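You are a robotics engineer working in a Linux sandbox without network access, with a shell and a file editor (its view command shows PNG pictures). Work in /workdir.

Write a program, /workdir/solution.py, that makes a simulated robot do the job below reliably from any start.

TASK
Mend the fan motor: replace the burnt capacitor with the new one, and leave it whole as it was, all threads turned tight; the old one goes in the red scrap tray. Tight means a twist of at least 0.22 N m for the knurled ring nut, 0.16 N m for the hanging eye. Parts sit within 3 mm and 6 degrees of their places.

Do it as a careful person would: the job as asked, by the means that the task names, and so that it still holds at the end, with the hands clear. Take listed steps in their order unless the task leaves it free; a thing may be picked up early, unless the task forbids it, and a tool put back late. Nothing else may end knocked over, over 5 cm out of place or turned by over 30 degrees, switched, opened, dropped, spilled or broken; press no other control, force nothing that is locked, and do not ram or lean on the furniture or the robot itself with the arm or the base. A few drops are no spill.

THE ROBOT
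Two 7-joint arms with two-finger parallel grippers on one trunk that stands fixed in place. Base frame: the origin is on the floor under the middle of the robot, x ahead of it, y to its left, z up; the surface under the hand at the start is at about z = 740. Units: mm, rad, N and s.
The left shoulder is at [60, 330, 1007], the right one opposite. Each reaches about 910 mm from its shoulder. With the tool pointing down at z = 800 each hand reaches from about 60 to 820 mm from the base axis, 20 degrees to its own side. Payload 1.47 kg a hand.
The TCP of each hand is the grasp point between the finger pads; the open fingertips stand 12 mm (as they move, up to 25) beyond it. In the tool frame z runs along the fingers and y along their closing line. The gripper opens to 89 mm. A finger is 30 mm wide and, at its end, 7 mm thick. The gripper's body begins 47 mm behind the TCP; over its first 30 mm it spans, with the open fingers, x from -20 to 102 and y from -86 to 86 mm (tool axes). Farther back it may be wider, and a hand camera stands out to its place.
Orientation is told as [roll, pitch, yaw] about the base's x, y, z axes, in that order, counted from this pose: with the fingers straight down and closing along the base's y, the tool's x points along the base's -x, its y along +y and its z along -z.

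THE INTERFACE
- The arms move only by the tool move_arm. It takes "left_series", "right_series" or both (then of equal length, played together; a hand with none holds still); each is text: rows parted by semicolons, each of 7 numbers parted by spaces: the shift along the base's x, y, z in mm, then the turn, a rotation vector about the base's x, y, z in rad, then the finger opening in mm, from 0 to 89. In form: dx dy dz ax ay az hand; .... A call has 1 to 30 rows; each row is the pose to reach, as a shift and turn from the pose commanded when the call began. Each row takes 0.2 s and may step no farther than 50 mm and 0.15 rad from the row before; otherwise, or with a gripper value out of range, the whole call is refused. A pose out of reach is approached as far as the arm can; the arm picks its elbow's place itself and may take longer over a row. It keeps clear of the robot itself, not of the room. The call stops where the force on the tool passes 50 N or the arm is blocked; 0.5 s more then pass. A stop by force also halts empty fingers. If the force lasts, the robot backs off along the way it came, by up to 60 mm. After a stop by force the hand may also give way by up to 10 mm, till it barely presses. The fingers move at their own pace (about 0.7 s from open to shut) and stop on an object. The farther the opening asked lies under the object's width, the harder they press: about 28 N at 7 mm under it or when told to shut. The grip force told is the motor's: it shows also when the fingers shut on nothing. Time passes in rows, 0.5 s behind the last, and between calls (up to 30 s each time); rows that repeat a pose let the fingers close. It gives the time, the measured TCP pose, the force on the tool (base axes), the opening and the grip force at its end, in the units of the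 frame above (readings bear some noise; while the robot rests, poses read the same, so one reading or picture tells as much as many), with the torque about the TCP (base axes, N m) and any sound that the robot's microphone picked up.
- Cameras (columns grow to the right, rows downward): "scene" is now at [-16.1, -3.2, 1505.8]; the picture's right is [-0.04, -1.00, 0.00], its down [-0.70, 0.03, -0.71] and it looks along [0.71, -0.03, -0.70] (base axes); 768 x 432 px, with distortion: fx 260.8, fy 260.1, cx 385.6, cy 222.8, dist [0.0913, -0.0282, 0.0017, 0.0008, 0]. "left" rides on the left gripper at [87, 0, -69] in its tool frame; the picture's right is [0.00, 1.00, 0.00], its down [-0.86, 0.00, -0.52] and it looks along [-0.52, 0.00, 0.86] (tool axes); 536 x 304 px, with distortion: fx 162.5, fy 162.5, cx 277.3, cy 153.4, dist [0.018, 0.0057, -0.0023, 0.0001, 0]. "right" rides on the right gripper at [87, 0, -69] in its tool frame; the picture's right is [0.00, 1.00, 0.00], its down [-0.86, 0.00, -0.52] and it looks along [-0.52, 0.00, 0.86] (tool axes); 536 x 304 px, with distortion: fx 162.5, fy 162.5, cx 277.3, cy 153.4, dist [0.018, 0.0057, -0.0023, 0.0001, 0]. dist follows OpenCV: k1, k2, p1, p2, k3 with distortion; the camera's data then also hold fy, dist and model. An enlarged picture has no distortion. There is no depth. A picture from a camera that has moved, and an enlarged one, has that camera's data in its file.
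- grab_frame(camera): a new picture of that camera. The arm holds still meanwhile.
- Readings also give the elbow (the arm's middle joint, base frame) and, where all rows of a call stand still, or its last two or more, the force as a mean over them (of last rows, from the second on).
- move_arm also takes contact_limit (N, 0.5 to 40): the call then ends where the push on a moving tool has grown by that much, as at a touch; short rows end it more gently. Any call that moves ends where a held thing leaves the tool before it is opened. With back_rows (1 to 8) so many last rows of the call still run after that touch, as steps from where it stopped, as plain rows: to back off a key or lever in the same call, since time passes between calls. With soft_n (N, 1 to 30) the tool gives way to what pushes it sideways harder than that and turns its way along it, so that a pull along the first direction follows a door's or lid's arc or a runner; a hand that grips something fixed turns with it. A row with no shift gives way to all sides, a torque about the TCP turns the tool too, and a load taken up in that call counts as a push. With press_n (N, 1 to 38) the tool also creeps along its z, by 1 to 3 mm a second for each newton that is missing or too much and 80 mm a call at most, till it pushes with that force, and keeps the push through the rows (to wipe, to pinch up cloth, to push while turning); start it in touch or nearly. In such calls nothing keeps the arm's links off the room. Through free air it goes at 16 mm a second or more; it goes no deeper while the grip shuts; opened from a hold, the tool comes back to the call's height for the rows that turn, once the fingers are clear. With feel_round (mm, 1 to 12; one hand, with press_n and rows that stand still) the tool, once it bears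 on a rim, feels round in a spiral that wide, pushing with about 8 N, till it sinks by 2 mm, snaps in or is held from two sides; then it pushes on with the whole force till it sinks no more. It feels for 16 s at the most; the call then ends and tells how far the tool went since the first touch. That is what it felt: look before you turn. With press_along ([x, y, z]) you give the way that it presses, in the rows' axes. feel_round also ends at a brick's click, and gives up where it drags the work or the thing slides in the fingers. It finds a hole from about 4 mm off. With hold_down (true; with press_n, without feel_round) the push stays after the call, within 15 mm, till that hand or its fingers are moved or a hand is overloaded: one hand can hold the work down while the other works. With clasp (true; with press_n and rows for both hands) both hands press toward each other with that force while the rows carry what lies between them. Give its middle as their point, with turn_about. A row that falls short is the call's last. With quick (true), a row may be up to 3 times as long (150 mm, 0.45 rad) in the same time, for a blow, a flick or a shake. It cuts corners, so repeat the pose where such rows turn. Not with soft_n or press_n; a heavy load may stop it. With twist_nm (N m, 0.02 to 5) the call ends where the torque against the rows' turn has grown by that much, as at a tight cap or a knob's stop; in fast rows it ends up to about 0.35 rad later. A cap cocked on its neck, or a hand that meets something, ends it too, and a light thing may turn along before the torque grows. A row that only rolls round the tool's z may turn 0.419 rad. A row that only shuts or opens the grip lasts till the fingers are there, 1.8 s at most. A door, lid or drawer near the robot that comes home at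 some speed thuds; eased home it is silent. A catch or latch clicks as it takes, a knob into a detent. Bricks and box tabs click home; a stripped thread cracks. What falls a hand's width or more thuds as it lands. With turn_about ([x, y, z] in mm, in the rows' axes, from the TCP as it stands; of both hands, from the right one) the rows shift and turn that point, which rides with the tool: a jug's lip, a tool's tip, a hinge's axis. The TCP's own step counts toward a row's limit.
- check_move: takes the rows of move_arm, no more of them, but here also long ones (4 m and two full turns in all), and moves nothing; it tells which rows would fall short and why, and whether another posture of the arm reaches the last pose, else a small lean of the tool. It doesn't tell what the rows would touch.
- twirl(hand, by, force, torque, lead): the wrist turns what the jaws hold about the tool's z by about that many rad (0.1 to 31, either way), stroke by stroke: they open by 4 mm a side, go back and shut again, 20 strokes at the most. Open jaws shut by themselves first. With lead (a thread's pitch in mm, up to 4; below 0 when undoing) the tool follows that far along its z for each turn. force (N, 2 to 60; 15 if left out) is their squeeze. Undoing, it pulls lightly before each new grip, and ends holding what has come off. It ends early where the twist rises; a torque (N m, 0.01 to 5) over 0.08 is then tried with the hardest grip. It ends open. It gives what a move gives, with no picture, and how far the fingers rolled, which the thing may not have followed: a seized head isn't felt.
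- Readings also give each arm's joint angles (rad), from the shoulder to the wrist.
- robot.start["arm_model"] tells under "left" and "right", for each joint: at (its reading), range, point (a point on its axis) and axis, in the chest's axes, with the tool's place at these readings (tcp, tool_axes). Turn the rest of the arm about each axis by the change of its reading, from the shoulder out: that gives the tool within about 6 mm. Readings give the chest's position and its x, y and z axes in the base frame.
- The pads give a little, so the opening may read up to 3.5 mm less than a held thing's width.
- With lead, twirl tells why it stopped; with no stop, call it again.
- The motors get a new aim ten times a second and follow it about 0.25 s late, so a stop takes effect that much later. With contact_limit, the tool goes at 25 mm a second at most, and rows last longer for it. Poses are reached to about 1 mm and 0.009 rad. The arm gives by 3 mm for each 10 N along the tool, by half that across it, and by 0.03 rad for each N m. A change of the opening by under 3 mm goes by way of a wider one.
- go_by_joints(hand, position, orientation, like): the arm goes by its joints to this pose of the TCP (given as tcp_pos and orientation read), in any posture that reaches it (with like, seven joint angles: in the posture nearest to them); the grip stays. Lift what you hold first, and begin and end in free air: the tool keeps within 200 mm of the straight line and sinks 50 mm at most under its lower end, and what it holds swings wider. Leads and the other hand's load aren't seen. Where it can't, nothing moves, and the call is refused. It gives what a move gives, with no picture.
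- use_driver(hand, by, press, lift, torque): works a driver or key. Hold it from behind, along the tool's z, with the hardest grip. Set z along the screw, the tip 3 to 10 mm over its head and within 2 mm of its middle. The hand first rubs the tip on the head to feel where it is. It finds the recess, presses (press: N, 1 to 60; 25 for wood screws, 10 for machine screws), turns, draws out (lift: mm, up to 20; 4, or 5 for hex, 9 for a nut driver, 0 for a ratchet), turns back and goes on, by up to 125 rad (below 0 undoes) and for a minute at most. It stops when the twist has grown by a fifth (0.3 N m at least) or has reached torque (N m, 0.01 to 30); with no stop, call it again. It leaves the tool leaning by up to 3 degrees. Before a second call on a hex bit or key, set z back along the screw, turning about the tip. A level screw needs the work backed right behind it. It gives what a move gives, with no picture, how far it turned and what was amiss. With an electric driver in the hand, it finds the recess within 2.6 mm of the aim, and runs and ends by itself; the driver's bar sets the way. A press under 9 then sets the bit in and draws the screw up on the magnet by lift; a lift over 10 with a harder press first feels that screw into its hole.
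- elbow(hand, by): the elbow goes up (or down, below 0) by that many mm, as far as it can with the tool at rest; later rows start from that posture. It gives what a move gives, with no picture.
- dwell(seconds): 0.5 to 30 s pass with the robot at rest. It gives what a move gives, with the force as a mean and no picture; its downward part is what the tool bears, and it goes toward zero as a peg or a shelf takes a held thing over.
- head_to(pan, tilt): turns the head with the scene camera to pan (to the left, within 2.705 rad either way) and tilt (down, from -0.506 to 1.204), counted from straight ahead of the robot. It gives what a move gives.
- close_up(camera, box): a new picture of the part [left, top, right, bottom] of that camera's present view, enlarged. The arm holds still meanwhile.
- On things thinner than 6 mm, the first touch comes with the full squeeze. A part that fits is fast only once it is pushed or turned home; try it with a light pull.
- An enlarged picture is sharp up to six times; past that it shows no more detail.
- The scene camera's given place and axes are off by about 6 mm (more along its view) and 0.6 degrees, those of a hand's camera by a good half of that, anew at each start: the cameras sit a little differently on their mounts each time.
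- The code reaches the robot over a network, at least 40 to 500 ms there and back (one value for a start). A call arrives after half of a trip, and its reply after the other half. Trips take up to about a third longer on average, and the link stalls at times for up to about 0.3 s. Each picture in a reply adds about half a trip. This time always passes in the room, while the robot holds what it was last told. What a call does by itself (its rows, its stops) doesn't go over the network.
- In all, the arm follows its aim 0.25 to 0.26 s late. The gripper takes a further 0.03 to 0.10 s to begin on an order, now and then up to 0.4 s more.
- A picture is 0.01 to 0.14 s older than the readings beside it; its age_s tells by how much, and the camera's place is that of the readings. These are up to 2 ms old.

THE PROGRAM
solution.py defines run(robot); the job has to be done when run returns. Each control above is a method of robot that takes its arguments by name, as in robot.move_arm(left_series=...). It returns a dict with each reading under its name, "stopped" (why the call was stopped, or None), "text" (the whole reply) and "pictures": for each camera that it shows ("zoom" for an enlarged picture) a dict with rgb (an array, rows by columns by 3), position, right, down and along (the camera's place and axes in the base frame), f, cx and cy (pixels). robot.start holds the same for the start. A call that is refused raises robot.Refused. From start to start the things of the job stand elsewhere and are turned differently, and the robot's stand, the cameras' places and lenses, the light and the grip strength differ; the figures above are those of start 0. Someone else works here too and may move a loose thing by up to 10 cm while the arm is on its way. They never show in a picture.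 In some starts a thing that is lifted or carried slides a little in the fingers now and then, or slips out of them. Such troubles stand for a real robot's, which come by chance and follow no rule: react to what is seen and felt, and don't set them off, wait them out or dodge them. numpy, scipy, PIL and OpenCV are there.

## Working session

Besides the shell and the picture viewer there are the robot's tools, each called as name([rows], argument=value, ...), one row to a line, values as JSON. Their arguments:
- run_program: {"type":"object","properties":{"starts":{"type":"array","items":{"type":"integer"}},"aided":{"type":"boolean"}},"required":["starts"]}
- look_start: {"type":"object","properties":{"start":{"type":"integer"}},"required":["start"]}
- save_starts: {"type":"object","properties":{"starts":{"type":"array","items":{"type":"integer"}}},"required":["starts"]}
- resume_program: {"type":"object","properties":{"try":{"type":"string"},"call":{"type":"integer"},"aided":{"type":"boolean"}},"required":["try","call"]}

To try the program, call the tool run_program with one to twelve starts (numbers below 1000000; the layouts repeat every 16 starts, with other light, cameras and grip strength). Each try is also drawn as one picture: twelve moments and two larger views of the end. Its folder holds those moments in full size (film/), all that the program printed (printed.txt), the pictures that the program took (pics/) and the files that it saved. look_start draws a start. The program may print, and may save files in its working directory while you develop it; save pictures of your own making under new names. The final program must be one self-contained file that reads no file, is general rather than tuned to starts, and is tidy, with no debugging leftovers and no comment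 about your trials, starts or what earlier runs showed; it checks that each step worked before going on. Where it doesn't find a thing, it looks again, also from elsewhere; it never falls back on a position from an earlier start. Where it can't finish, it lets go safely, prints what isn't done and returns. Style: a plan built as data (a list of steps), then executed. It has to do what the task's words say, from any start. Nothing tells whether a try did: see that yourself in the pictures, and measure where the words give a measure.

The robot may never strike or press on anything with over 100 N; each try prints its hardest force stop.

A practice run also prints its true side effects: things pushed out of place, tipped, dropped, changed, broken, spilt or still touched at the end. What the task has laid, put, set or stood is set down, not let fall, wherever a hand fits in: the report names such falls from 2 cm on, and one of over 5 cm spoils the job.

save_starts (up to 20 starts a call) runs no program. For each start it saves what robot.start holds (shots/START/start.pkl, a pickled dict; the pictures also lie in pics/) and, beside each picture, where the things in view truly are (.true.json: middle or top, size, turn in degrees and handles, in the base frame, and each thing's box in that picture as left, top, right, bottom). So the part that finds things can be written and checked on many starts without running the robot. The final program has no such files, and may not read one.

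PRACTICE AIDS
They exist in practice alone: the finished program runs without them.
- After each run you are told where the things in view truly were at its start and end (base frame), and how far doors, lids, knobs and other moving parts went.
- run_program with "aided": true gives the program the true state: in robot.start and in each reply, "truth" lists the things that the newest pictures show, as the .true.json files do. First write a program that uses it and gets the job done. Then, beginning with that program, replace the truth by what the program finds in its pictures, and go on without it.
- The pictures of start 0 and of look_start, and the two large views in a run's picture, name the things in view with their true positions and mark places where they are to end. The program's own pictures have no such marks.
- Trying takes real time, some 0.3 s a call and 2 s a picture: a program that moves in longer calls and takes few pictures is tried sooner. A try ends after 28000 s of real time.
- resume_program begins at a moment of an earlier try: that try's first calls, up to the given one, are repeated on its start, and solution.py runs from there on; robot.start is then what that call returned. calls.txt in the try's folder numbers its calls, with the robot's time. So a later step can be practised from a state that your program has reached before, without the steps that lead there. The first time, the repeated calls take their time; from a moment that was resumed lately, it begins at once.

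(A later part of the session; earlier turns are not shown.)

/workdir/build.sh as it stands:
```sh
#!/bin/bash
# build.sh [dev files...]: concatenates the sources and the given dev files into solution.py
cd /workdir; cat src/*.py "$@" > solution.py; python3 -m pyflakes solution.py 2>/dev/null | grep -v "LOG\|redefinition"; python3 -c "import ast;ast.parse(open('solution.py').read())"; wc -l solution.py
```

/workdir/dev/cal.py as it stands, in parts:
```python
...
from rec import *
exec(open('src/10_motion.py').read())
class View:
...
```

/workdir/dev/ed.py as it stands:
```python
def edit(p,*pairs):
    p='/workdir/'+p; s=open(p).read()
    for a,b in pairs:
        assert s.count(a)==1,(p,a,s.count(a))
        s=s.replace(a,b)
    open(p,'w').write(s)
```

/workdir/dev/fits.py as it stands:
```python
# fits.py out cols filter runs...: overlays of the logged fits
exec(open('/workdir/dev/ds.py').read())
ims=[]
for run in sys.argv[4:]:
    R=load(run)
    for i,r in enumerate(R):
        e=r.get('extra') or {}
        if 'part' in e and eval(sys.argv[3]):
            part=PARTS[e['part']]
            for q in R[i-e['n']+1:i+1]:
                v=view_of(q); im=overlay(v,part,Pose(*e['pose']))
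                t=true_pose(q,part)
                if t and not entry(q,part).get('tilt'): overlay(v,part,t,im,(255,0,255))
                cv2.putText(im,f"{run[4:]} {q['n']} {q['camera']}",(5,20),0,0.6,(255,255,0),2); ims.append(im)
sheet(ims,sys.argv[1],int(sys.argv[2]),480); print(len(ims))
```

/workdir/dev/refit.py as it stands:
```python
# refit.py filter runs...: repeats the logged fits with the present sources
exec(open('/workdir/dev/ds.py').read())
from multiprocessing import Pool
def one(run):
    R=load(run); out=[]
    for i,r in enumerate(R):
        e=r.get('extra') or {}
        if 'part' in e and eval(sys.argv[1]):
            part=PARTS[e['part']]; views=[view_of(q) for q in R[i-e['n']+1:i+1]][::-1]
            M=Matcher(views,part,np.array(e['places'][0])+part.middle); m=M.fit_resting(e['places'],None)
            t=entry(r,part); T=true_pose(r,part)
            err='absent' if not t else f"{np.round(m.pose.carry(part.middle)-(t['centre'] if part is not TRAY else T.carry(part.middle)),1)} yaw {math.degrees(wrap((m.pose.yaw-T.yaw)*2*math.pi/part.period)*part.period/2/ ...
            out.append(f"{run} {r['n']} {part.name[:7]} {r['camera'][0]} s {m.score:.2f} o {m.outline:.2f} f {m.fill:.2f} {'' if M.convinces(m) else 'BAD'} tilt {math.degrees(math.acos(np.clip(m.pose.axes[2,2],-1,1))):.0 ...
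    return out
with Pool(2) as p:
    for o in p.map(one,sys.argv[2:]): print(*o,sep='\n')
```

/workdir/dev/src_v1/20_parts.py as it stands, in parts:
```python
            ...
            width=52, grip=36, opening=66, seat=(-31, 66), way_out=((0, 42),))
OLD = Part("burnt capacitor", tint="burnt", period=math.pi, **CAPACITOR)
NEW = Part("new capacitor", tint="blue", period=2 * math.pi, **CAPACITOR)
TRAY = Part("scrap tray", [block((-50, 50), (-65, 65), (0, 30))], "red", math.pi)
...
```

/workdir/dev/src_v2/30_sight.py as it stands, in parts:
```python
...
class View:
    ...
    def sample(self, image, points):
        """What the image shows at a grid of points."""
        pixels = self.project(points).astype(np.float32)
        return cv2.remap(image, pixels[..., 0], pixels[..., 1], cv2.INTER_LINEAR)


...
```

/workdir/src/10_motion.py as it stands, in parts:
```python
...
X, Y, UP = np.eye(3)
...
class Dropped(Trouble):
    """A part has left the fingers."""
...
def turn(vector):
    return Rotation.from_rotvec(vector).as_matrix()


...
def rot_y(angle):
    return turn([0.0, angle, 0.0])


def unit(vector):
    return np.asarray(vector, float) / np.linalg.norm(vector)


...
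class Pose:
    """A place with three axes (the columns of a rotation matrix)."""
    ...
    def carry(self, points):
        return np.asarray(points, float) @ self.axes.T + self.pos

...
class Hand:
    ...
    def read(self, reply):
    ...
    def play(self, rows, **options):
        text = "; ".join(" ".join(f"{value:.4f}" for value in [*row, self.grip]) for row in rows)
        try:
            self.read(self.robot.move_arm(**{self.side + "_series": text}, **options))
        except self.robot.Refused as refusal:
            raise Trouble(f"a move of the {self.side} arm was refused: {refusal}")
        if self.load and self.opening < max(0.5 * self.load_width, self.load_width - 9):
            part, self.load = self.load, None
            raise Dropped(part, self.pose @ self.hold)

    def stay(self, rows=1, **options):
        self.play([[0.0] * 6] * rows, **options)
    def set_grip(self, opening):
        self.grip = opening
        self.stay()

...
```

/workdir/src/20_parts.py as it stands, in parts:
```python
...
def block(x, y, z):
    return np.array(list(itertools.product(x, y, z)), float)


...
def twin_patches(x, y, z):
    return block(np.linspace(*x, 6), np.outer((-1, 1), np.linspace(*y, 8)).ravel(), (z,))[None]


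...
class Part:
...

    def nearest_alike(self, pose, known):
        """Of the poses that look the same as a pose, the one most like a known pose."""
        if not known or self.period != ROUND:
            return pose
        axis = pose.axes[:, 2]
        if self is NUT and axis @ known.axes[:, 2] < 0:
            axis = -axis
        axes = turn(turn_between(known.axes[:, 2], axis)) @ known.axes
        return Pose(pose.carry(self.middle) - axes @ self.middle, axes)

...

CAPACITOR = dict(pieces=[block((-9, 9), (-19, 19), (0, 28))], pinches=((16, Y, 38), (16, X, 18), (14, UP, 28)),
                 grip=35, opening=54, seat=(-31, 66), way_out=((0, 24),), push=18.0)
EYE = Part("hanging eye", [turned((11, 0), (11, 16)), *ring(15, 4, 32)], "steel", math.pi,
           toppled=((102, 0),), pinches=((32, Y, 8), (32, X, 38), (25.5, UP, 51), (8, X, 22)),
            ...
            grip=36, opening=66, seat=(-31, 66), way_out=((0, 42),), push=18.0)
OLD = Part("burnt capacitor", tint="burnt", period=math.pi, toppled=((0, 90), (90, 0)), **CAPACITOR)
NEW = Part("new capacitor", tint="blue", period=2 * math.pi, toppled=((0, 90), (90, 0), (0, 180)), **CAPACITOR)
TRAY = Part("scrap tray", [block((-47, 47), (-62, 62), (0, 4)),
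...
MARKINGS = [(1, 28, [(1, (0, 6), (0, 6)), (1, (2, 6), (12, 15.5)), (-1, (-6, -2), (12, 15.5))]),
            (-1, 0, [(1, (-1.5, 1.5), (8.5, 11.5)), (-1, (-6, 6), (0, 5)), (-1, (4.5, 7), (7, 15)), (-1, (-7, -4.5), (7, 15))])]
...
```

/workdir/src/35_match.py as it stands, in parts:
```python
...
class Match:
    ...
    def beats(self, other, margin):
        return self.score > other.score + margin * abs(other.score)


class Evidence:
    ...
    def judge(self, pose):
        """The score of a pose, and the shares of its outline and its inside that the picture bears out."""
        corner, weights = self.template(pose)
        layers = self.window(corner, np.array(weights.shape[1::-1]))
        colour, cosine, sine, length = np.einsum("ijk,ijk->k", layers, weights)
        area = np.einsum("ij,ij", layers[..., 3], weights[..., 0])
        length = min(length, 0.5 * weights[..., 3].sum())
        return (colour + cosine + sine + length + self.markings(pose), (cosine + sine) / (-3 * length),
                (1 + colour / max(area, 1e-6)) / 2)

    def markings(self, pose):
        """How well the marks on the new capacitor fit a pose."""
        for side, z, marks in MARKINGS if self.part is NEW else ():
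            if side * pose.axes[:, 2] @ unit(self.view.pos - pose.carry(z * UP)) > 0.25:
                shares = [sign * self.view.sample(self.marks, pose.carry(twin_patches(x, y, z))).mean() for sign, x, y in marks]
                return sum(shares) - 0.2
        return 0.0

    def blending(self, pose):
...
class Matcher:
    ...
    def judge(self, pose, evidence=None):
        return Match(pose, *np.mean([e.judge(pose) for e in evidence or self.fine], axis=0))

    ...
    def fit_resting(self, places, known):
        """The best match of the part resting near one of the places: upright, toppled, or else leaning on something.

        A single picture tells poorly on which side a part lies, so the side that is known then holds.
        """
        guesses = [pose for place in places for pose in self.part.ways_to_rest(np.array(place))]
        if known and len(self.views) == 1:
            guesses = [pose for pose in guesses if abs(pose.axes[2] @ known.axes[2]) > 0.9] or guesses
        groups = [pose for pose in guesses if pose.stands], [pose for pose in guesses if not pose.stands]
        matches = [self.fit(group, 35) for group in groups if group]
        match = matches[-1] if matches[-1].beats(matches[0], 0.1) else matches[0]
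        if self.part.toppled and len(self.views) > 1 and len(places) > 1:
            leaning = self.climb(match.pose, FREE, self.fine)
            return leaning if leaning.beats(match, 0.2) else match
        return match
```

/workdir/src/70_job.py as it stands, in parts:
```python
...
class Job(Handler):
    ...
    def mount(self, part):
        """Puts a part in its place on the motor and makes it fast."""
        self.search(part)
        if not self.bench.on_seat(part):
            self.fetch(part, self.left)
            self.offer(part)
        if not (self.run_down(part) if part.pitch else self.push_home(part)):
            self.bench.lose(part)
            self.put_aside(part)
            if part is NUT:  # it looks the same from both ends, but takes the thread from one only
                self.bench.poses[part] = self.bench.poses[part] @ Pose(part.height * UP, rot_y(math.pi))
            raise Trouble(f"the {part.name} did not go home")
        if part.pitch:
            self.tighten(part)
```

```bash
cd /workdir && export OMP_NUM_THREADS=1 && time python3 dev/fits.py /tmp/a.png 4 "e['part']=='new capacitor' and (r['n'] in (339,369,399) and '29' in run or r['n'] in (250,262,283) and '48' in run)" 025_start29 023_start48; python3 dev/refit.py "e['part']=='new capacitor'" 025_start29 023_start48
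```

```text
12
025_start29 34 new cap l s 2.25 o 0.51 f 0.94  tilt 0 [ 0.4 -0.2  0.2] yaw -0 truetilt 0
025_start29 288 new cap l s 2.46 o 0.62 f 0.97  tilt 0 [0.5 0.  0.2] yaw 1 truetilt 0
025_start29 298 new cap l s -0.36 o 0.15 f 0.25 BAD tilt 90 [40.3 95.6 72.2] yaw -25 truetilt 90
025_start29 304 new cap l s 2.42 o 0.56 f 0.95  tilt 90 [-0.2  0.2  0.2] yaw -1 truetilt 90
025_start29 308 new cap l s 2.57 o 0.62 f 0.96  tilt 90 [0.2 0.5 0.2] yaw -0 truetilt 90
025_start29 323 new cap l s 2.62 o 0.58 f 0.96  tilt 180 [ 0.7 -0.   0.2] yaw 1 truetilt 180
025_start29 339 new cap l s 2.07 o 0.61 f 0.97  tilt 90 [-0.1  0.3  0.2] yaw -180 truetilt 90
025_start29 355 new cap l s 2.64 o 0.59 f 0.96  tilt 180 absent
025_start29 369 new cap l s 1.97 o 0.62 f 0.96  tilt 90 [-1.1 -1.1  0.2] yaw 180 truetilt 90
025_start29 384 new cap l s 2.51 o 0.54 f 0.96  tilt 180 absent
025_start29 399 new cap l s 1.92 o 0.62 f 0.97  tilt 90 [ 0.5 -0.3  0.2] yaw -179 truetilt 90
025_start29 413 new cap l s 2.62 o 0.62 f 0.95  tilt 180 absent
025_start29 426 new cap l s 1.93 o 0.56 f 0.96  tilt 90 [0.3 0.2 0.2] yaw -180 truetilt 90
025_start29 442 new cap l s 2.54 o 0.58 f 0.96  tilt 180 absent
025_start29 456 new cap l s 1.98 o 0.61 f 0.96  tilt 90 [0.2 0.7 0.2] yaw -180 truetilt 90
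025_start29 469 new cap l s 2.44 o 0.54 f 0.95  tilt 180 [-0.2  0.5  0.2] yaw 0 truetilt 180
025_start29 481 new cap l s 1.98 o 0.58 f 0.96  tilt 90 [0.2 0.7 0.2] yaw -179 truetilt 90
025_start29 495 new cap l s 2.50 o 0.59 f 0.94  tilt 180 absent
025_start29 520 new cap l s 2.30 o 0.58 f 0.93  tilt 180 absent
025_start29 537 new cap l s 2.26 o 0.57 f 0.91  tilt 180 absent
025_start29 562 new cap l s 2.74 o 0.79 f 0.97  tilt 180 [-0.2  0.1  0.2] yaw -179 truetilt 180
025_start29 579 new cap l s 2.34 o 0.54 f 0.94  tilt 180 [-0.1  0.6  0.2] yaw -179 truetilt 180
025_start29 591 new cap l s 2.13 o 0.64 f 0.91  tilt 90 [-0.3 -0.5  0.2] yaw 0 truetilt 90
025_start29 604 new cap l s 2.36 o 0.63 f 0.96  tilt 0 [0.3 0.2 0.2] yaw 0 truetilt 0
023_start48 36 new cap l s 2.33 o 0.51 f 0.95  tilt 0 [0.1 0.2 0.3] yaw -0 truetilt 0
023_start48 246 new cap l s 2.12 o 0.55 f 0.93  tilt 90 [-0.3 -1.2  0.3] yaw 1 truetilt 90
023_start48 250 new cap l s 1.65 o 0.47 f 0.94  tilt 90 [-0.  -1.1  0.3] yaw -178 truetilt 90
023_start48 262 new cap l s 1.40 o 0.55 f 0.81  tilt 90 [0.9 0.6 0.3] yaw -180 truetilt 90
023_start48 266 new cap l s 2.11 o 0.52 f 0.90  tilt 90 [ 0.4 -0.6  0.3] yaw 178 truetilt 90
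023_start48 270 new cap l s 2.16 o 0.64 f 0.96  tilt 90 [-0.2 -0.2  0.3] yaw -180 truetilt 90
023_start48 283 new cap l s 2.33 o 0.54 f 0.95  tilt 90 [ 0.3 -0.5  0.3] yaw 180 truetilt 90
023_start48 298 new cap l s 2.55 o 0.54 f 0.95  tilt 180 [-0.1 -0.3  0.3] yaw 1 truetilt 180
023_start48 324 new cap l s 3.01 o 0.93 f 0.98  tilt 180 absent
023_start48 328 new cap l s 2.59 o 0.63 f 0.96  tilt 180 absent
023_start48 344 new cap l s 2.80 o 0.66 f 0.96  tilt 180 [ 0.6 -0.7  0.3] yaw 0 truetilt 180
023_start48 358 new cap l s 2.60 o 0.68 f 0.96  tilt 90 [ 1.  -0.1  0.3] yaw 0 truetilt 90
023_start48 372 new cap l s 2.37 o 0.64 f 0.95  tilt 0 [-0.3 -0.3  0.3] yaw 1 truetilt 0
023_start48 385 new cap l s 2.38 o 0.60 f 0.95  tilt 0 [-0.5 -0.4  0.3] yaw 1 truetilt 0
real	0m2.972s
user	0m2.387s
sys	0m0.248s
```

View /tmp/a.png

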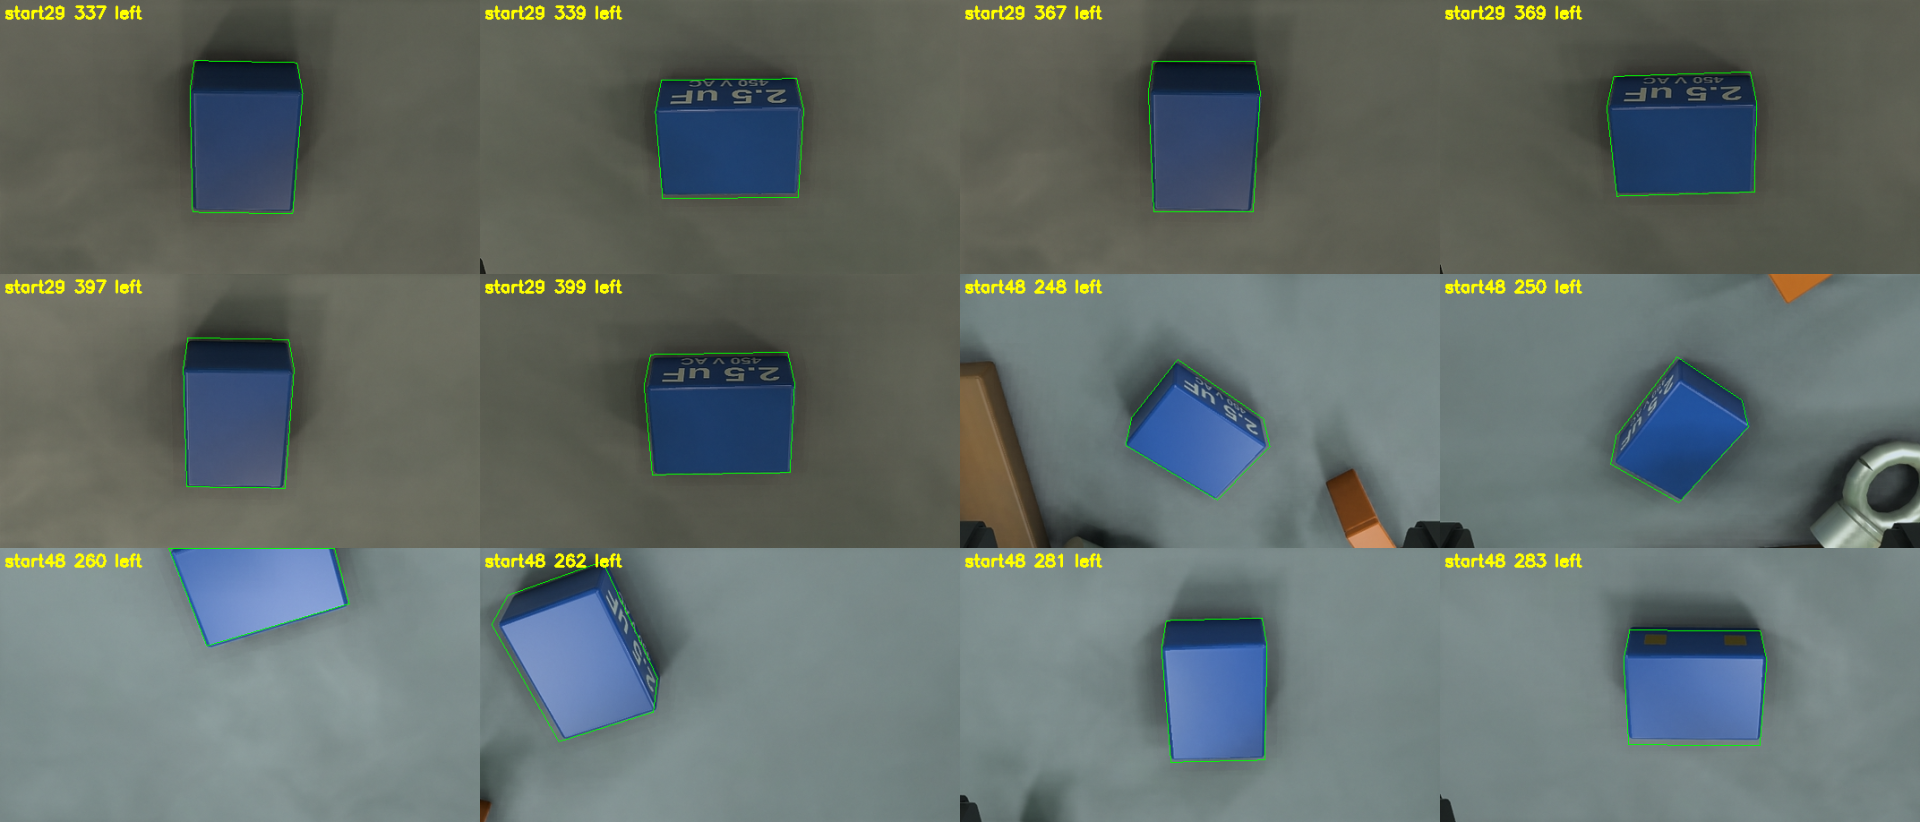

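```bash
cd /workdir && cat > /tmp/e.py <<'EOF'
exec(open('/workdir/dev/ed.py').read())
edit('src/35_match.py',
('''        return (colour + cosine + sine + length + self.markings(pose), (cosine + sine) / (-3 * length),
                (1 + colour / max(area, 1e-6)) / 2)
''','''        return colour + cosine + sine + length, (cosine + sine) / (-3 * length), (1 + colour / max(area, 1e-6)) / 2
'''),
('''        for side, z, marks in MARKINGS if self.part is NEW else ():
            if side * pose.axes[:, 2] @ unit(self.view.pos - pose.carry(z * UP)) > 0.25:
                shares = [sign * self.view.sample(self.marks, pose.carry(twin_patches(x, y, z))).mean() for sign, x, y in marks]
                return sum(shares) - 0.2
        return 0.0
''','''        for side, z, marks in MARKINGS:
            facing = side * pose.axes[:, 2] @ unit(self.view.pos - pose.carry(z * UP))
            if facing > 0.15:
                return facing * sum(sign * self.view.sample(self.marks, pose.carry(twin_patches(x, y, z))).mean()
                                    for sign, x, y in marks)
        return 0.0
'''),
('''            return leaning if leaning.beats(match, 0.2) else match
        return match
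''','''            match = leaning if leaning.beats(match, 0.2) else match
        return self.read_markings(match) if self.part is NEW else match

    def read_markings(self, match):
        """Of the four poses that give the new capacitor the same silhouette, the one that its markings bear out."""
        poses = [match.pose, *(match.pose @ self.part.half_turn(axis) for axis in (X, Y, UP))]
        return self.judge(max(poses, key=lambda pose: sum(evidence.markings(pose) for evidence in self.fine)))
'''))
edit('src/20_parts.py',
('''    def nearest_alike(self, pose, known):''','''    def half_turn(self, axis):
        """Half a turn about its middle, as a pose in its own frame."""
        return Pose(self.middle - turn(math.pi * axis) @ self.middle, turn(math.pi * axis))

    def nearest_alike(self, pose, known):'''),
('''CAPACITOR = dict(pieces=[block((-9, 9), (-19, 19), (0, 28))], pinches=((16, Y, 38), (16, X, 18), (14, UP, 28)),
''','''CAPACITOR = dict(pieces=[block((-9, 9), (-19, 19), (0, 28))],
                 toppled=((0, 90), (90, 0)), pinches=((16, Y, 38), (16, X, 18), (14, UP, 28)),
'''),
('''period=math.pi, toppled=((0, 90), (90, 0)), **CAPACITOR)''','''period=math.pi, **CAPACITOR)'''),
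('''period=2 * math.pi, toppled=((0, 90), (90, 0), (0, 180)), **CAPACITOR)''','''period=2 * math.pi, **CAPACITOR)'''))
edit('src/70_job.py',
('''self.bench.poses[part] = self.bench.poses[part] @ Pose(part.height * UP, rot_y(math.pi))''','''self.bench.poses[part] = self.bench.poses[part] @ part.half_turn(Y)'''))
edit('src/10_motion.py',
('''            part, self.load = self.load, None
            raise Dropped(part, self.pose @ self.hold)
''','''            part, self.load = self.load, None
            self.set_grip(self.load_width + 12)  # the fingers may have shut on something else
            raise Dropped(part, self.pose @ self.hold)
'''))
EOF
python3 /tmp/e.py && export OMP_NUM_THREADS=1 && ls runs | grep -v "^00\|^01" | tr '\n' ' ' && python3 dev/refit.py "e['part']=='new capacitor'" $(ls runs | grep "^02") > /tmp/refit.txt; wc -l /tmp/refit.txt; grep -v "tilt 0 .*yaw -\?[012] truetilt 0" /tmp/refit.txt
```

```text
020_start2 021_start2 022_start32 022_start33 022_start36 022_start37 022_start38 022_start39 022_start40 022_start42 022_start43 022_start44 022_start45 022_start47 023_start48 023_start49 023_start52 023_start53 023_start56 023_start58 024_start19 024_start58 025_start26 025_start29 025_start30 025_start34 025_start35 025_start41 025_start46 025_start50 025_start51 025_start54 025_start55 025_start57 0 /tmp/refit.txtmultiprocessing.pool.RemoteTraceback: 
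"""
Traceback (most recent call last):
  File "/workdir/dev/refit.py", line 5, in one
    R=load(run); out=[]
  File "/workdir/dev/rec.py", line 3, in load
    R = pickle.load(open(f'/workdir/runs/{run}/records.pkl','rb'))
                    ~~~~^^^^^^^^^^^^^^^^^^^^^^^^^^^^^^^^^^^^^^^^^
FileNotFoundError: [Errno 2] No such file or directory: '/workdir/runs/020_start2/records.pkl'
"""

The above exception was the direct cause of the following exception:

Traceback (most recent call last):
  File "/workdir/dev/refit.py", line 16, in <module>
    for o in p.map(one,sys.argv[2:]): print(*o,sep='\n')
             ~~~~~^^^^^^^^^^^^^^^^^^
FileNotFoundError: [Errno 2] No such file or directory: '/workdir/runs/020_start2/records.pkl'
```

```bash
cd /workdir && export OMP_NUM_THREADS=1 && python3 dev/refit.py "e['part']=='new capacitor'" $(ls runs | grep "^02[2-9]") > /tmp/refit.txt; wc -l /tmp/refit.txt; grep -v "tilt 0 .*yaw -\?[012] truetilt 0" /tmp/refit.txt | cut -c5-
```

```text
130 /tmp/refit.txt
start36 215 new cap l s -0.80 o 0.46 f 0.03 BAD tilt 0 [-44.8 -46.8   0. ] yaw -163 truetilt 0
start36 219 new cap l s -0.86 o 0.45 f 0.03 BAD tilt 0 [-44.  -47.4   0. ] yaw -160 truetilt 0
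start42 38 new cap l s 2.28 o 0.87 f 0.93  tilt 2 [ 0.7  0.4 -1.2] yaw 1 truetilt 0
start48 246 new cap l s 2.12 o 0.55 f 0.93  tilt 90 [-0.3 -1.2  0.3] yaw 1 truetilt 90
start48 250 new cap l s 1.99 o 0.54 f 0.94  tilt 90 [-0.3 -1.3  0.3] yaw 0 truetilt 90
start48 262 new cap l s 1.33 o 0.55 f 0.81  tilt 90 [ 0.7 -0.1  0.3] yaw 0 truetilt 90
start48 266 new cap l s 1.79 o 0.54 f 0.90  tilt 90 [ 0.  -1.1  0.3] yaw -1 truetilt 90
start48 270 new cap l s 2.20 o 0.64 f 0.96  tilt 90 [-0.2 -0.3  0.3] yaw 0 truetilt 90
start48 283 new cap l s 2.09 o 0.59 f 0.96  tilt 90 [-0.5 -1.1  0.3] yaw 0 truetilt 90
start48 298 new cap l s 1.75 o 0.53 f 0.95  tilt 180 [-0.1 -0.2  0.3] yaw 1 truetilt 180
start48 324 new cap l s 2.21 o 0.92 f 0.98  tilt 180 absent
start48 328 new cap l s 2.27 o 0.95 f 0.98  tilt 179 absent
start48 344 new cap l s 2.00 o 0.66 f 0.96  tilt 180 [ 0.5 -0.8  0.3] yaw -180 truetilt 180
start48 358 new cap l s 2.29 o 0.67 f 0.97  tilt 90 [-0.  -0.1  0.3] yaw -0 truetilt 90
start49 272 new cap l s -0.39 o 0.18 f 0.02 BAD tilt 0 [9.990e+01 1.131e+02 1.000e-01] yaw 174 truetilt 0
start58 222 new cap l s 1.73 o 0.85 f 0.72  tilt 3 [ 0.9  0.3 -0.8] yaw 1 truetilt 0
start26 245 new cap l s 1.65 o 0.81 f 0.71  tilt 3 [ 0.5 -0.  -0.3] yaw 0 truetilt 0
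start29 298 new cap l s -0.26 o 0.15 f 0.25 BAD tilt 90 [40.3 95.6 72.2] yaw -25 truetilt 90
start29 304 new cap l s 2.09 o 0.58 f 0.95  tilt 90 [-0.3  0.   0.2] yaw -1 truetilt 90
start29 308 new cap l s 2.19 o 0.63 f 0.96  tilt 90 [0.2 0.5 0.2] yaw -1 truetilt 90
start29 323 new cap l s 1.83 o 0.59 f 0.96  tilt 180 [ 0.6 -0.   0.2] yaw -179 truetilt 180
start29 339 new cap l s 2.15 o 0.61 f 0.97  tilt 90 [-0.1  0.3  0.2] yaw 0 truetilt 90
start29 355 new cap l s 1.85 o 0.59 f 0.96  tilt 180 absent
start29 369 new cap l s 2.13 o 0.64 f 0.96  tilt 90 [-1.1 -1.2  0.2] yaw 0 truetilt 90
start29 384 new cap l s 1.75 o 0.54 f 0.96  tilt 180 absent
start29 399 new cap l s 2.09 o 0.62 f 0.97  tilt 90 [ 0.5 -0.3  0.2] yaw 1 truetilt 90
start29 413 new cap l s 1.89 o 0.62 f 0.95  tilt 180 absent
start29 426 new cap l s 2.03 o 0.56 f 0.96  tilt 90 [0.4 0.1 0.2] yaw 1 truetilt 90
start29 442 new cap l s 1.80 o 0.58 f 0.96  tilt 180 absent
start29 456 new cap l s 2.07 o 0.61 f 0.96  tilt 90 [0.2 0.6 0.2] yaw 0 truetilt 90
start29 469 new cap l s 1.73 o 0.54 f 0.95  tilt 180 [-0.3  0.4  0.2] yaw 0 truetilt 180
start29 481 new cap l s 2.06 o 0.58 f 0.96  tilt 90 [0.2 0.7 0.2] yaw 1 truetilt 90
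start29 495 new cap l s 1.81 o 0.59 f 0.94  tilt 180 absent
start29 520 new cap l s 1.69 o 0.63 f 0.95  tilt 180 absent
start29 537 new cap l s 1.71 o 0.57 f 0.91  tilt 180 absent
start29 562 new cap l s 1.94 o 0.79 f 0.97  tilt 180 [-0.2  0.   0.2] yaw -179 truetilt 180
start29 579 new cap l s 1.71 o 0.54 f 0.94  tilt 180 [-0.1  0.7  0.2] yaw 1 truetilt 180
start29 591 new cap l s 2.00 o 0.64 f 0.91  tilt 90 [-0.3 -0.5  0.2] yaw 0 truetilt 90
start30 282 new cap l s -0.55 o 0.24 f 0.01 BAD tilt 0 [-73.2  63.9   0.1] yaw -23 truetilt 0
start35 307 new cap l s 1.58 o 0.65 f 0.96  tilt 90 [0.1 1.2 0.2] yaw 1 truetilt 90
start35 311 new cap l s 1.36 o 0.48 f 0.81  tilt 90 [-0.1  0.2  0.2] yaw -0 truetilt 90
start35 316 new cap l s 2.02 o 0.63 f 0.92  tilt 90 [-0.3  0.4  0.2] yaw 1 truetilt 90
start35 332 new cap l s 1.74 o 0.70 f 0.80  tilt 90 [-0.2 -0.   0.2] yaw -0 truetilt 90
start35 347 new cap l s 1.78 o 0.56 f 0.95  tilt 180 [ 0.2 -0.6  0.2] yaw 0 truetilt 180
start35 359 new cap l s 2.19 o 0.63 f 0.96  tilt 90 [-0.1  0.4  0.2] yaw 1 truetilt 90
start41 267 new cap l s -0.51 o 0.29 f 0.02 BAD tilt 0 [ 57.4 178.1  18.1] yaw -32 truetilt 90
start41 273 new cap l s 2.16 o 0.71 f 0.96  tilt 90 [ 0.3 -1.   0.1] yaw 1 truetilt 90
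start41 277 new cap l s 2.39 o 0.73 f 0.97  tilt 90 [0.4 0.3 0.1] yaw 0 truetilt 90
start57 327 new cap l s -0.42 o 0.05 f 0.00 BAD tilt 90 [ 97.3 104.1   5.3] yaw -53 truetilt 0
start57 346 new cap l s -0.43 o 0.41 f 0.07 BAD tilt 0 [ 39.  134.8  62.3] yaw -41 truetilt 0
```

```bash
cd /workdir && ./build.sh && tail -5 solution.py
```

```text
1573 solution.py
        if not carry_out(job, action, *arguments):
            carry_out(job, Job.rest)
            print("Not done: " + "; ".join(name for name, *_ in PLAN[index:-1]) + ".")
            return
    print("The fan motor is mended.")
```

run_program(starts=[64,65,66,67,68,69,70,71,72,73,74,75], aided=false)

```text
start 64: the program ran to its end; ended at 928 s after 538 calls; force stops 0; side effects: none; picture: runs/026_start64/film.png
truly, at the start (base frame, mm): canopy middle [700.0, 150.0, 840.0], turned -90.0 degrees; new capacitor middle [556.0, 76.0, 754.0], turned -96.0 degrees; knurled ring nut middle [700.0, 150.0, 884.0], turned -90.0 degrees; hanging eye middle [700.0, 150.0, 920.0], turned -90.0 degrees; fan scrap tray top [730.0, -210.0, 744.0], turned -90.0 degrees
truly, at the end (base frame, mm): canopy middle [700.0, 149.0, 840.0], turned -90.0 degrees; new capacitor middle [669.0, 150.0, 820.0], turned -90.0 degrees; knurled ring nut middle [700.0, 150.0, 884.0], turned -152.0 degrees; hanging eye middle [700.0, 150.0, 920.0], turned -84.0 degrees; burnt capacitor middle [742.0, -218.0, 758.0], turned -90.0 degrees; fan scrap tray top [730.0, -210.0, 744.0], turned -90.0 degrees
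Trouble: the ring nut slipped out of the fingers.
Trouble: the hanging eye does not go into its place.
The fan motor is mended.

start 65: the program ran to its end; ended at 815 s after 474 calls; force stops 0; side effects: none; picture: runs/026_start65/film.png
truly, at the start (base frame, mm): canopy middle [600.0, 150.0, 840.0], turned -90.0 degrees; new capacitor middle [496.0, -126.0, 754.0], turned -133.0 degrees; knurled ring nut middle [600.0, 150.0, 884.0], turned -90.0 degrees; hanging eye middle [600.0, 150.0, 920.0], turned -90.0 degrees; fan scrap tray top [642.0, -92.0, 744.0], turned 92.0 degrees
truly, at the end (base frame, mm): canopy middle [601.0, 150.0, 840.0], turned -90.0 degrees; new capacitor middle [569.0, 150.0, 820.0], turned -91.0 degrees; knurled ring nut middle [600.0, 150.0, 884.0], turned 178.0 degrees; hanging eye middle [600.0, 150.0, 920.0], turned 92.0 degrees; burnt capacitor middle [644.0, -92.0, 758.0], turned 94.0 degrees; fan scrap tray top [642.0, -92.0, 744.0], turned 92.0 degrees
The fan motor is mended.

start 66: the program ran to its end; ended at 853 s after 511 calls; force stops 0; side effects: none; picture: runs/026_start66/film.png
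truly, at the start (base frame, mm): canopy middle [600.0, 50.0, 840.0], turned -90.0 degrees; new capacitor middle [685.0, -113.0, 754.0], turned -58.0 degrees; knurled ring nut middle [600.0, 50.0, 884.0], turned -90.0 degrees; hanging eye middle [600.0, 50.0, 920.0], turned -90.0 degrees; fan scrap tray top [501.0, -200.0, 744.0], turned 177.0 degrees
truly, at the end (base frame, mm): canopy middle [601.0, 50.0, 840.0], turned -90.0 degrees; knurled ring nut middle [600.0, 50.0, 884.0], turned 162.0 degrees; hanging eye middle [600.0, 50.0, 920.0], turned 92.0 degrees; burnt capacitor middle [502.0, -200.0, 758.0], turned -3.0 degrees; fan scrap tray top [501.0, -200.0, 744.0], turned 177.0 degrees
The fan motor is mended.

start 67: the program ran to its end; ended at 881 s after 498 calls; force stops 0; side effects: none; picture: runs/026_start67/film.png
truly, at the start (base frame, mm): canopy middle [700.0, 100.0, 840.0], turned -90.0 degrees; new capacitor middle [590.0, -130.0, 754.0], turned -142.0 degrees; knurled ring nut middle [700.0, 100.0, 884.0], turned -90.0 degrees; hanging eye middle [700.0, 100.0, 920.0], turned -90.0 degrees; fan scrap tray top [730.0, -260.0, 744.0], turned -90.0 degrees
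truly, at the end (base frame, mm): canopy middle [701.0, 100.0, 840.0], turned -63.0 degrees; new capacitor middle [669.0, 100.0, 820.0], turned -90.0 degrees; knurled ring nut middle [700.0, 100.0, 884.0], turned -167.0 degrees; hanging eye middle [700.0, 100.0, 920.0], turned 94.0 degrees; burnt capacitor middle [734.0, -268.0, 758.0], turned -90.0 degrees; fan scrap tray top [730.0, -260.0, 744.0], turned -90.0 degrees
Trouble: the fingers missed the canopy.
The fan motor is mended.

start 68: the program ran to its end; ended at 1098 s after 537 calls; force stops 0; side effects: none; picture: runs/026_start68/film.png
truly, at the start (base frame, mm): canopy middle [600.0, 250.0, 840.0], turned -90.0 degrees; new capacitor middle [600.0, 50.0, 754.0], turned 164.0 degrees; knurled ring nut middle [600.0, 250.0, 884.0], turned -90.0 degrees; hanging eye middle [600.0, 250.0, 920.0], turned -90.0 degrees; fan scrap tray top [560.0, -54.0, 744.0], turned -180.0 degrees; red scrap tray middle [560.0, -54.0, 755.0], turned -180.0 degrees
truly, at the end (base frame, mm): canopy middle [601.0, 250.0, 840.0], turned -90.0 degrees; new capacitor middle [569.0, 250.0, 820.0], turned -90.0 degrees; knurled ring nut middle [600.0, 250.0, 884.0], turned 179.0 degrees; hanging eye middle [600.0, 250.0, 920.0], turned 93.0 degrees; burnt capacitor middle [563.0, -53.0, 758.0], turned 0.0 degrees; fan scrap tray top [560.0, -54.0, 744.0], turned -180.0 degrees
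Trouble: the hanging eye does not go into its place.
The fan motor is mended.

start 69: the program ran to its end; ended at 873 s after 526 calls; force stops 0; side effects: none; picture: runs/026_start69/film.png
truly, at the start (base frame, mm): canopy middle [600.0, 200.0, 840.0], turned -90.0 degrees; new capacitor middle [480.0, 43.0, 754.0], turned 42.0 degrees; knurled ring nut middle [600.0, 200.0, 884.0], turned -90.0 degrees; hanging eye middle [600.0, 200.0, 920.0], turned -90.0 degrees; fan scrap tray top [630.0, -160.0, 744.0], turned -90.0 degrees
truly, at the end (base frame, mm): canopy middle [600.0, 199.0, 840.0], turned -90.0 degrees; new capacitor middle [569.0, 200.0, 820.0], turned -90.0 degrees; knurled ring nut middle [600.0, 200.0, 884.0], turned -149.0 degrees; hanging eye middle [600.0, 200.0, 920.0], turned 92.0 degrees; burnt capacitor middle [642.0, -159.0, 758.0], turned -89.0 degrees; fan scrap tray top [630.0, -160.0, 744.0], turned -90.0 degrees
Trouble: the hanging eye slipped out of the fingers.
The fan motor is mended.

start 70: the program ran to its end; ended at 960 s after 538 calls; force stops 0; side effects: none; picture: runs/026_start70/film.png
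truly, at the start (base frame, mm): canopy middle [650.0, 250.0, 840.0], turned -90.0 degrees; new capacitor middle [451.0, 196.0, 754.0], turned -114.0 degrees; knurled ring nut middle [650.0, 250.0, 884.0], turned -90.0 degrees; hanging eye middle [650.0, 250.0, 920.0], turned -90.0 degrees; fan scrap tray top [654.0, 11.0, 744.0], turned -126.0 degrees
truly, at the end (base frame, mm): canopy middle [651.0, 250.0, 840.0], turned -64.0 degrees; new capacitor middle [619.0, 250.0, 820.0], turned -90.0 degrees; knurled ring nut middle [650.0, 250.0, 884.0], turned -167.0 degrees; hanging eye middle [650.0, 250.0, 920.0], turned 94.0 degrees; burnt capacitor middle [657.0, 14.0, 758.0], turned 53.0 degrees; fan scrap tray top [654.0, 11.0, 744.0], turned -126.0 degrees
Trouble: the new capacitor slipped out of the fingers.
Trouble: the fingers missed the canopy.
The fan motor is mended.

start 71: the program ran to its end; ended at 866 s after 481 calls; force stops 0; side effects: none; picture: runs/026_start71/film.png
truly, at the start (base frame, mm): canopy middle [600.0, 200.0, 840.0], turned -90.0 degrees; new capacitor middle [390.0, 156.0, 754.0], turned -159.0 degrees; knurled ring nut middle [600.0, 200.0, 884.0], turned -90.0 degrees; hanging eye middle [600.0, 200.0, 920.0], turned -90.0 degrees; fan scrap tray top [630.0, -160.0, 744.0], turned -90.0 degrees
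truly, at the end (base frame, mm): canopy middle [601.0, 199.0, 840.0], turned -90.0 degrees; new capacitor middle [569.0, 200.0, 820.0], turned -90.0 degrees; knurled ring nut middle [600.0, 200.0, 884.0], turned -151.0 degrees; hanging eye middle [600.0, 200.0, 920.0], turned 94.0 degrees; burnt capacitor middle [639.0, -157.0, 758.0], turned -90.0 degrees; fan scrap tray top [631.0, -160.0, 744.0], turned -90.0 degrees
The fan motor is mended.

start 72: the program ran to its end; ended at 851 s after 479 calls; force stops 0; side effects: none; picture: runs/026_start72/film.png
truly, at the start (base frame, mm): canopy middle [600.0, 150.0, 840.0], turned -90.0 degrees; new capacitor middle [675.0, -12.0, 754.0], turned -18.0 degrees; knurled ring nut middle [600.0, 150.0, 884.0], turned -90.0 degrees; hanging eye middle [600.0, 150.0, 920.0], turned -90.0 degrees; fan scrap tray top [630.0, -210.0, 744.0], turned -90.0 degrees
truly, at the end (base frame, mm): canopy middle [601.0, 150.0, 840.0], turned -90.0 degrees; new capacitor middle [569.0, 150.0, 820.0], turned -90.0 degrees; knurled ring nut middle [600.0, 150.0, 884.0], turned -166.0 degrees; hanging eye middle [600.0, 150.0, 920.0], turned 91.0 degrees; burnt capacitor middle [628.0, -205.0, 758.0], turned -90.0 degrees; fan scrap tray top [630.0, -210.0, 744.0], turned -90.0 degrees
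The fan motor is mended.

start 73: the program ran to its end; ended at 932 s after 549 calls; force stops 0; side effects: none; picture: runs/026_start73/film.png
truly, at the start (base frame, mm): canopy middle [650.0, 200.0, 840.0], turned -90.0 degrees; new capacitor middle [703.0, -18.0, 754.0], turned -9.0 degrees; knurled ring nut middle [650.0, 200.0, 884.0], turned -90.0 degrees; hanging eye middle [650.0, 200.0, 920.0], turned -90.0 degrees; fan scrap tray top [680.0, -160.0, 744.0], turned -90.0 degrees
truly, at the end (base frame, mm): canopy middle [651.0, 200.0, 840.0], turned -97.0 degrees; new capacitor middle [619.0, 200.0, 820.0], turned -90.0 degrees; knurled ring nut middle [650.0, 200.0, 884.0], turned -151.0 degrees; hanging eye middle [650.0, 200.0, 920.0], turned 91.0 degrees; burnt capacitor middle [692.0, -161.0, 758.0], turned -90.0 degrees; fan scrap tray top [680.0, -160.0, 744.0], turned -90.0 degrees
Trouble: the new capacitor slipped out of the fingers.
The fan motor is mended.

start 74: the program ran to its end; ended at 852 s after 495 calls; force stops 0; side effects: none; picture: runs/026_start74/film.png
truly, at the start (base frame, mm): canopy middle [700.0, 300.0, 840.0], turned -90.0 degrees; new capacitor middle [583.0, 229.0, 754.0], turned -73.0 degrees; knurled ring nut middle [700.0, 300.0, 884.0], turned -90.0 degrees; hanging eye middle [700.0, 300.0, 920.0], turned -90.0 degrees; fan scrap tray top [569.0, 72.0, 744.0], turned 140.0 degrees
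truly, at the end (base frame, mm): canopy middle [701.0, 300.0, 840.0], turned -90.0 degrees; new capacitor middle [669.0, 300.0, 820.0], turned -90.0 degrees; knurled ring nut middle [700.0, 300.0, 884.0], turned 178.0 degrees; hanging eye middle [484.0, 247.0, 766.0], turned -9.0 degrees; burnt capacitor middle [568.0, 70.0, 758.0], turned -40.0 degrees; fan scrap tray top [569.0, 72.0, 744.0], turned 140.0 degrees; red scrap tray middle [569.0, 72.0, 755.0], turned 140.0 degrees
Trouble: the hanging eye slipped out of the fingers.
Trouble: the hanging eye slipped out of the fingers.
Trouble: the left hand did not get to its goal.
Trouble: the left hand did not get to its goal.
Trouble: the left hand did not get to its goal.
Trouble: the left hand did not get to its goal.
Trouble: the left hand did not get to its goal.
Trouble: the left hand did not get to its goal.
Trouble: the left hand did not get to its goal.
Trouble: the left hand did not get to its goal.
Trouble: the left hand did not get to its goal.
Trouble: the left hand did not get to its goal.
Trouble: the left hand did not get to its goal.
Trouble: the left hand did not get to its goal.
Trouble: the left hand did not get to its goal.
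Not done: screw on the hanging eye and tighten it.

start 75: the program ran to its end; ended at 937 s after 507 calls; force stops 0; side effects: none; picture: runs/026_start75/film.png
truly, at the start (base frame, mm): canopy middle [600.0, 250.0, 840.0], turned -90.0 degrees; new capacitor middle [464.0, 359.0, 754.0], turned 61.0 degrees; knurled ring nut middle [600.0, 250.0, 884.0], turned -90.0 degrees; hanging eye middle [600.0, 250.0, 920.0], turned -90.0 degrees; fan scrap tray top [630.0, -110.0, 744.0], turned -90.0 degrees
truly, at the end (base frame, mm): canopy middle [601.0, 250.0, 840.0], turned -89.0 degrees; new capacitor middle [569.0, 250.0, 820.0], turned -90.0 degrees; knurled ring nut middle [600.0, 250.0, 884.0], turned 163.0 degrees; hanging eye middle [600.0, 250.0, 920.0], turned 94.0 degrees; burnt capacitor middle [638.0, -113.0, 758.0], turned -90.0 degrees; fan scrap tray top [630.0, -110.0, 744.0], turned -90.0 degrees
The fan motor is mended.
```

```bash
cd /workdir && ls runs/026_start74 runs/026_start74/film && wc -l runs/026_start74/calls.txt && tail -n 130 runs/026_start74/calls.txt | cut -c1-170 | head -100
```

```text
runs/026_start74:
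calls.txt
film
film.png
pics
printed.txt
solution.py

runs/026_start74/film:
00_0s.png
01_34s.png
02_69s.png
03_105s.png
04_147s.png
05_208s.png
06_259s.png
07_359s.png
08_503s.png
09_657s.png
10_730s.png
11_852s.png
495 runs/026_start74/calls.txt
366 651.8 s move_arm
367 654.5 s move_arm
368 656.3 s move_arm
369 657.3 s move_arm
370 658.7 s move_arm
371 663.3 s move_arm
372 666.8 s move_arm
373 668.2 s move_arm
374 670.2 s move_arm
375 671.8 s move_arm
376 675.8 s move_arm
377 677.6 s move_arm
378 681.0 s move_arm
379 681.8 s move_arm
380 682.6 s move_arm
381 683.6 s move_arm
382 687.9 s move_arm
383 689.7 s move_arm
384 693.0 s move_arm
385 693.8 s move_arm
386 694.6 s move_arm
387 696.1 s move_arm
388 698.8 s move_arm
389 699.8 s move_arm
390 701.8 s move_arm
391 702.8 s move_arm
392 703.6 s move_arm
393 706.7 s move_arm
394 708.6 s move_arm
395 709.6 s move_arm
396 710.5 s move_arm
397 714.1 s move_arm
398 715.5 s move_arm
399 717.3 s move_arm
400 718.3 s move_arm
401 719.5 s move_arm
402 721.0 s move_arm
403 722.5 s move_arm
404 723.9 s move_arm
405 725.3 s move_arm
406 726.7 s move_arm
407 728.2 s move_arm
408 729.6 s move_arm
409 731.0 s move_arm
410 732.5 s move_arm
411 733.8 s move_arm
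412 735.2 s move_arm
413 737.8 s move_arm
414 740.0 s move_arm
415 741.6 s move_arm
416 741.8 s close_up
417 744.9 s move_arm
418 745.0 s close_up
419 751.8 s move_arm
420 754.2 s move_arm
421 755.1 s move_arm
422 756.8 s move_arm
423 758.0 s move_arm
424 760.7 s move_arm
425 761.9 s move_arm
426 763.0 s move_arm
427 766.8 s move_arm
428 766.9 s close_up
429 770.0 s move_arm
430 770.2 s close_up
431 777.1 s move_arm
432 777.3 s close_up
433 780.4 s move_arm
434 780.5 s close_up
435 787.0 s move_arm
436 789.5 s move_arm
437 790.5 s move_arm
438 792.0 s move_arm
439 793.2 s move_arm
440 797.5 s move_arm
441 800.6 s move_arm
442 801.6 s move_arm
443 802.8 s move_arm
444 804.2 s move_arm
445 806.4 s move_arm
446 810.8 s move_arm
447 811.7 s move_arm
448 812.5 s move_arm
449 813.4 s move_arm
450 814.2 s move_arm
451 815.1 s move_arm
452 815.9 s move_arm
453 816.8 s move_arm
454 817.6 s move_arm
455 818.5 s move_arm
456 819.3 s move_arm
457 820.1 s move_arm
458 820.9 s move_arm
459 821.8 s move_arm
460 822.7 s move_arm
461 823.5 s move_arm
462 824.3 s move_arm
463 825.2 s move_arm
464 826.0 s move_arm
465 826.9 s move_arm
```

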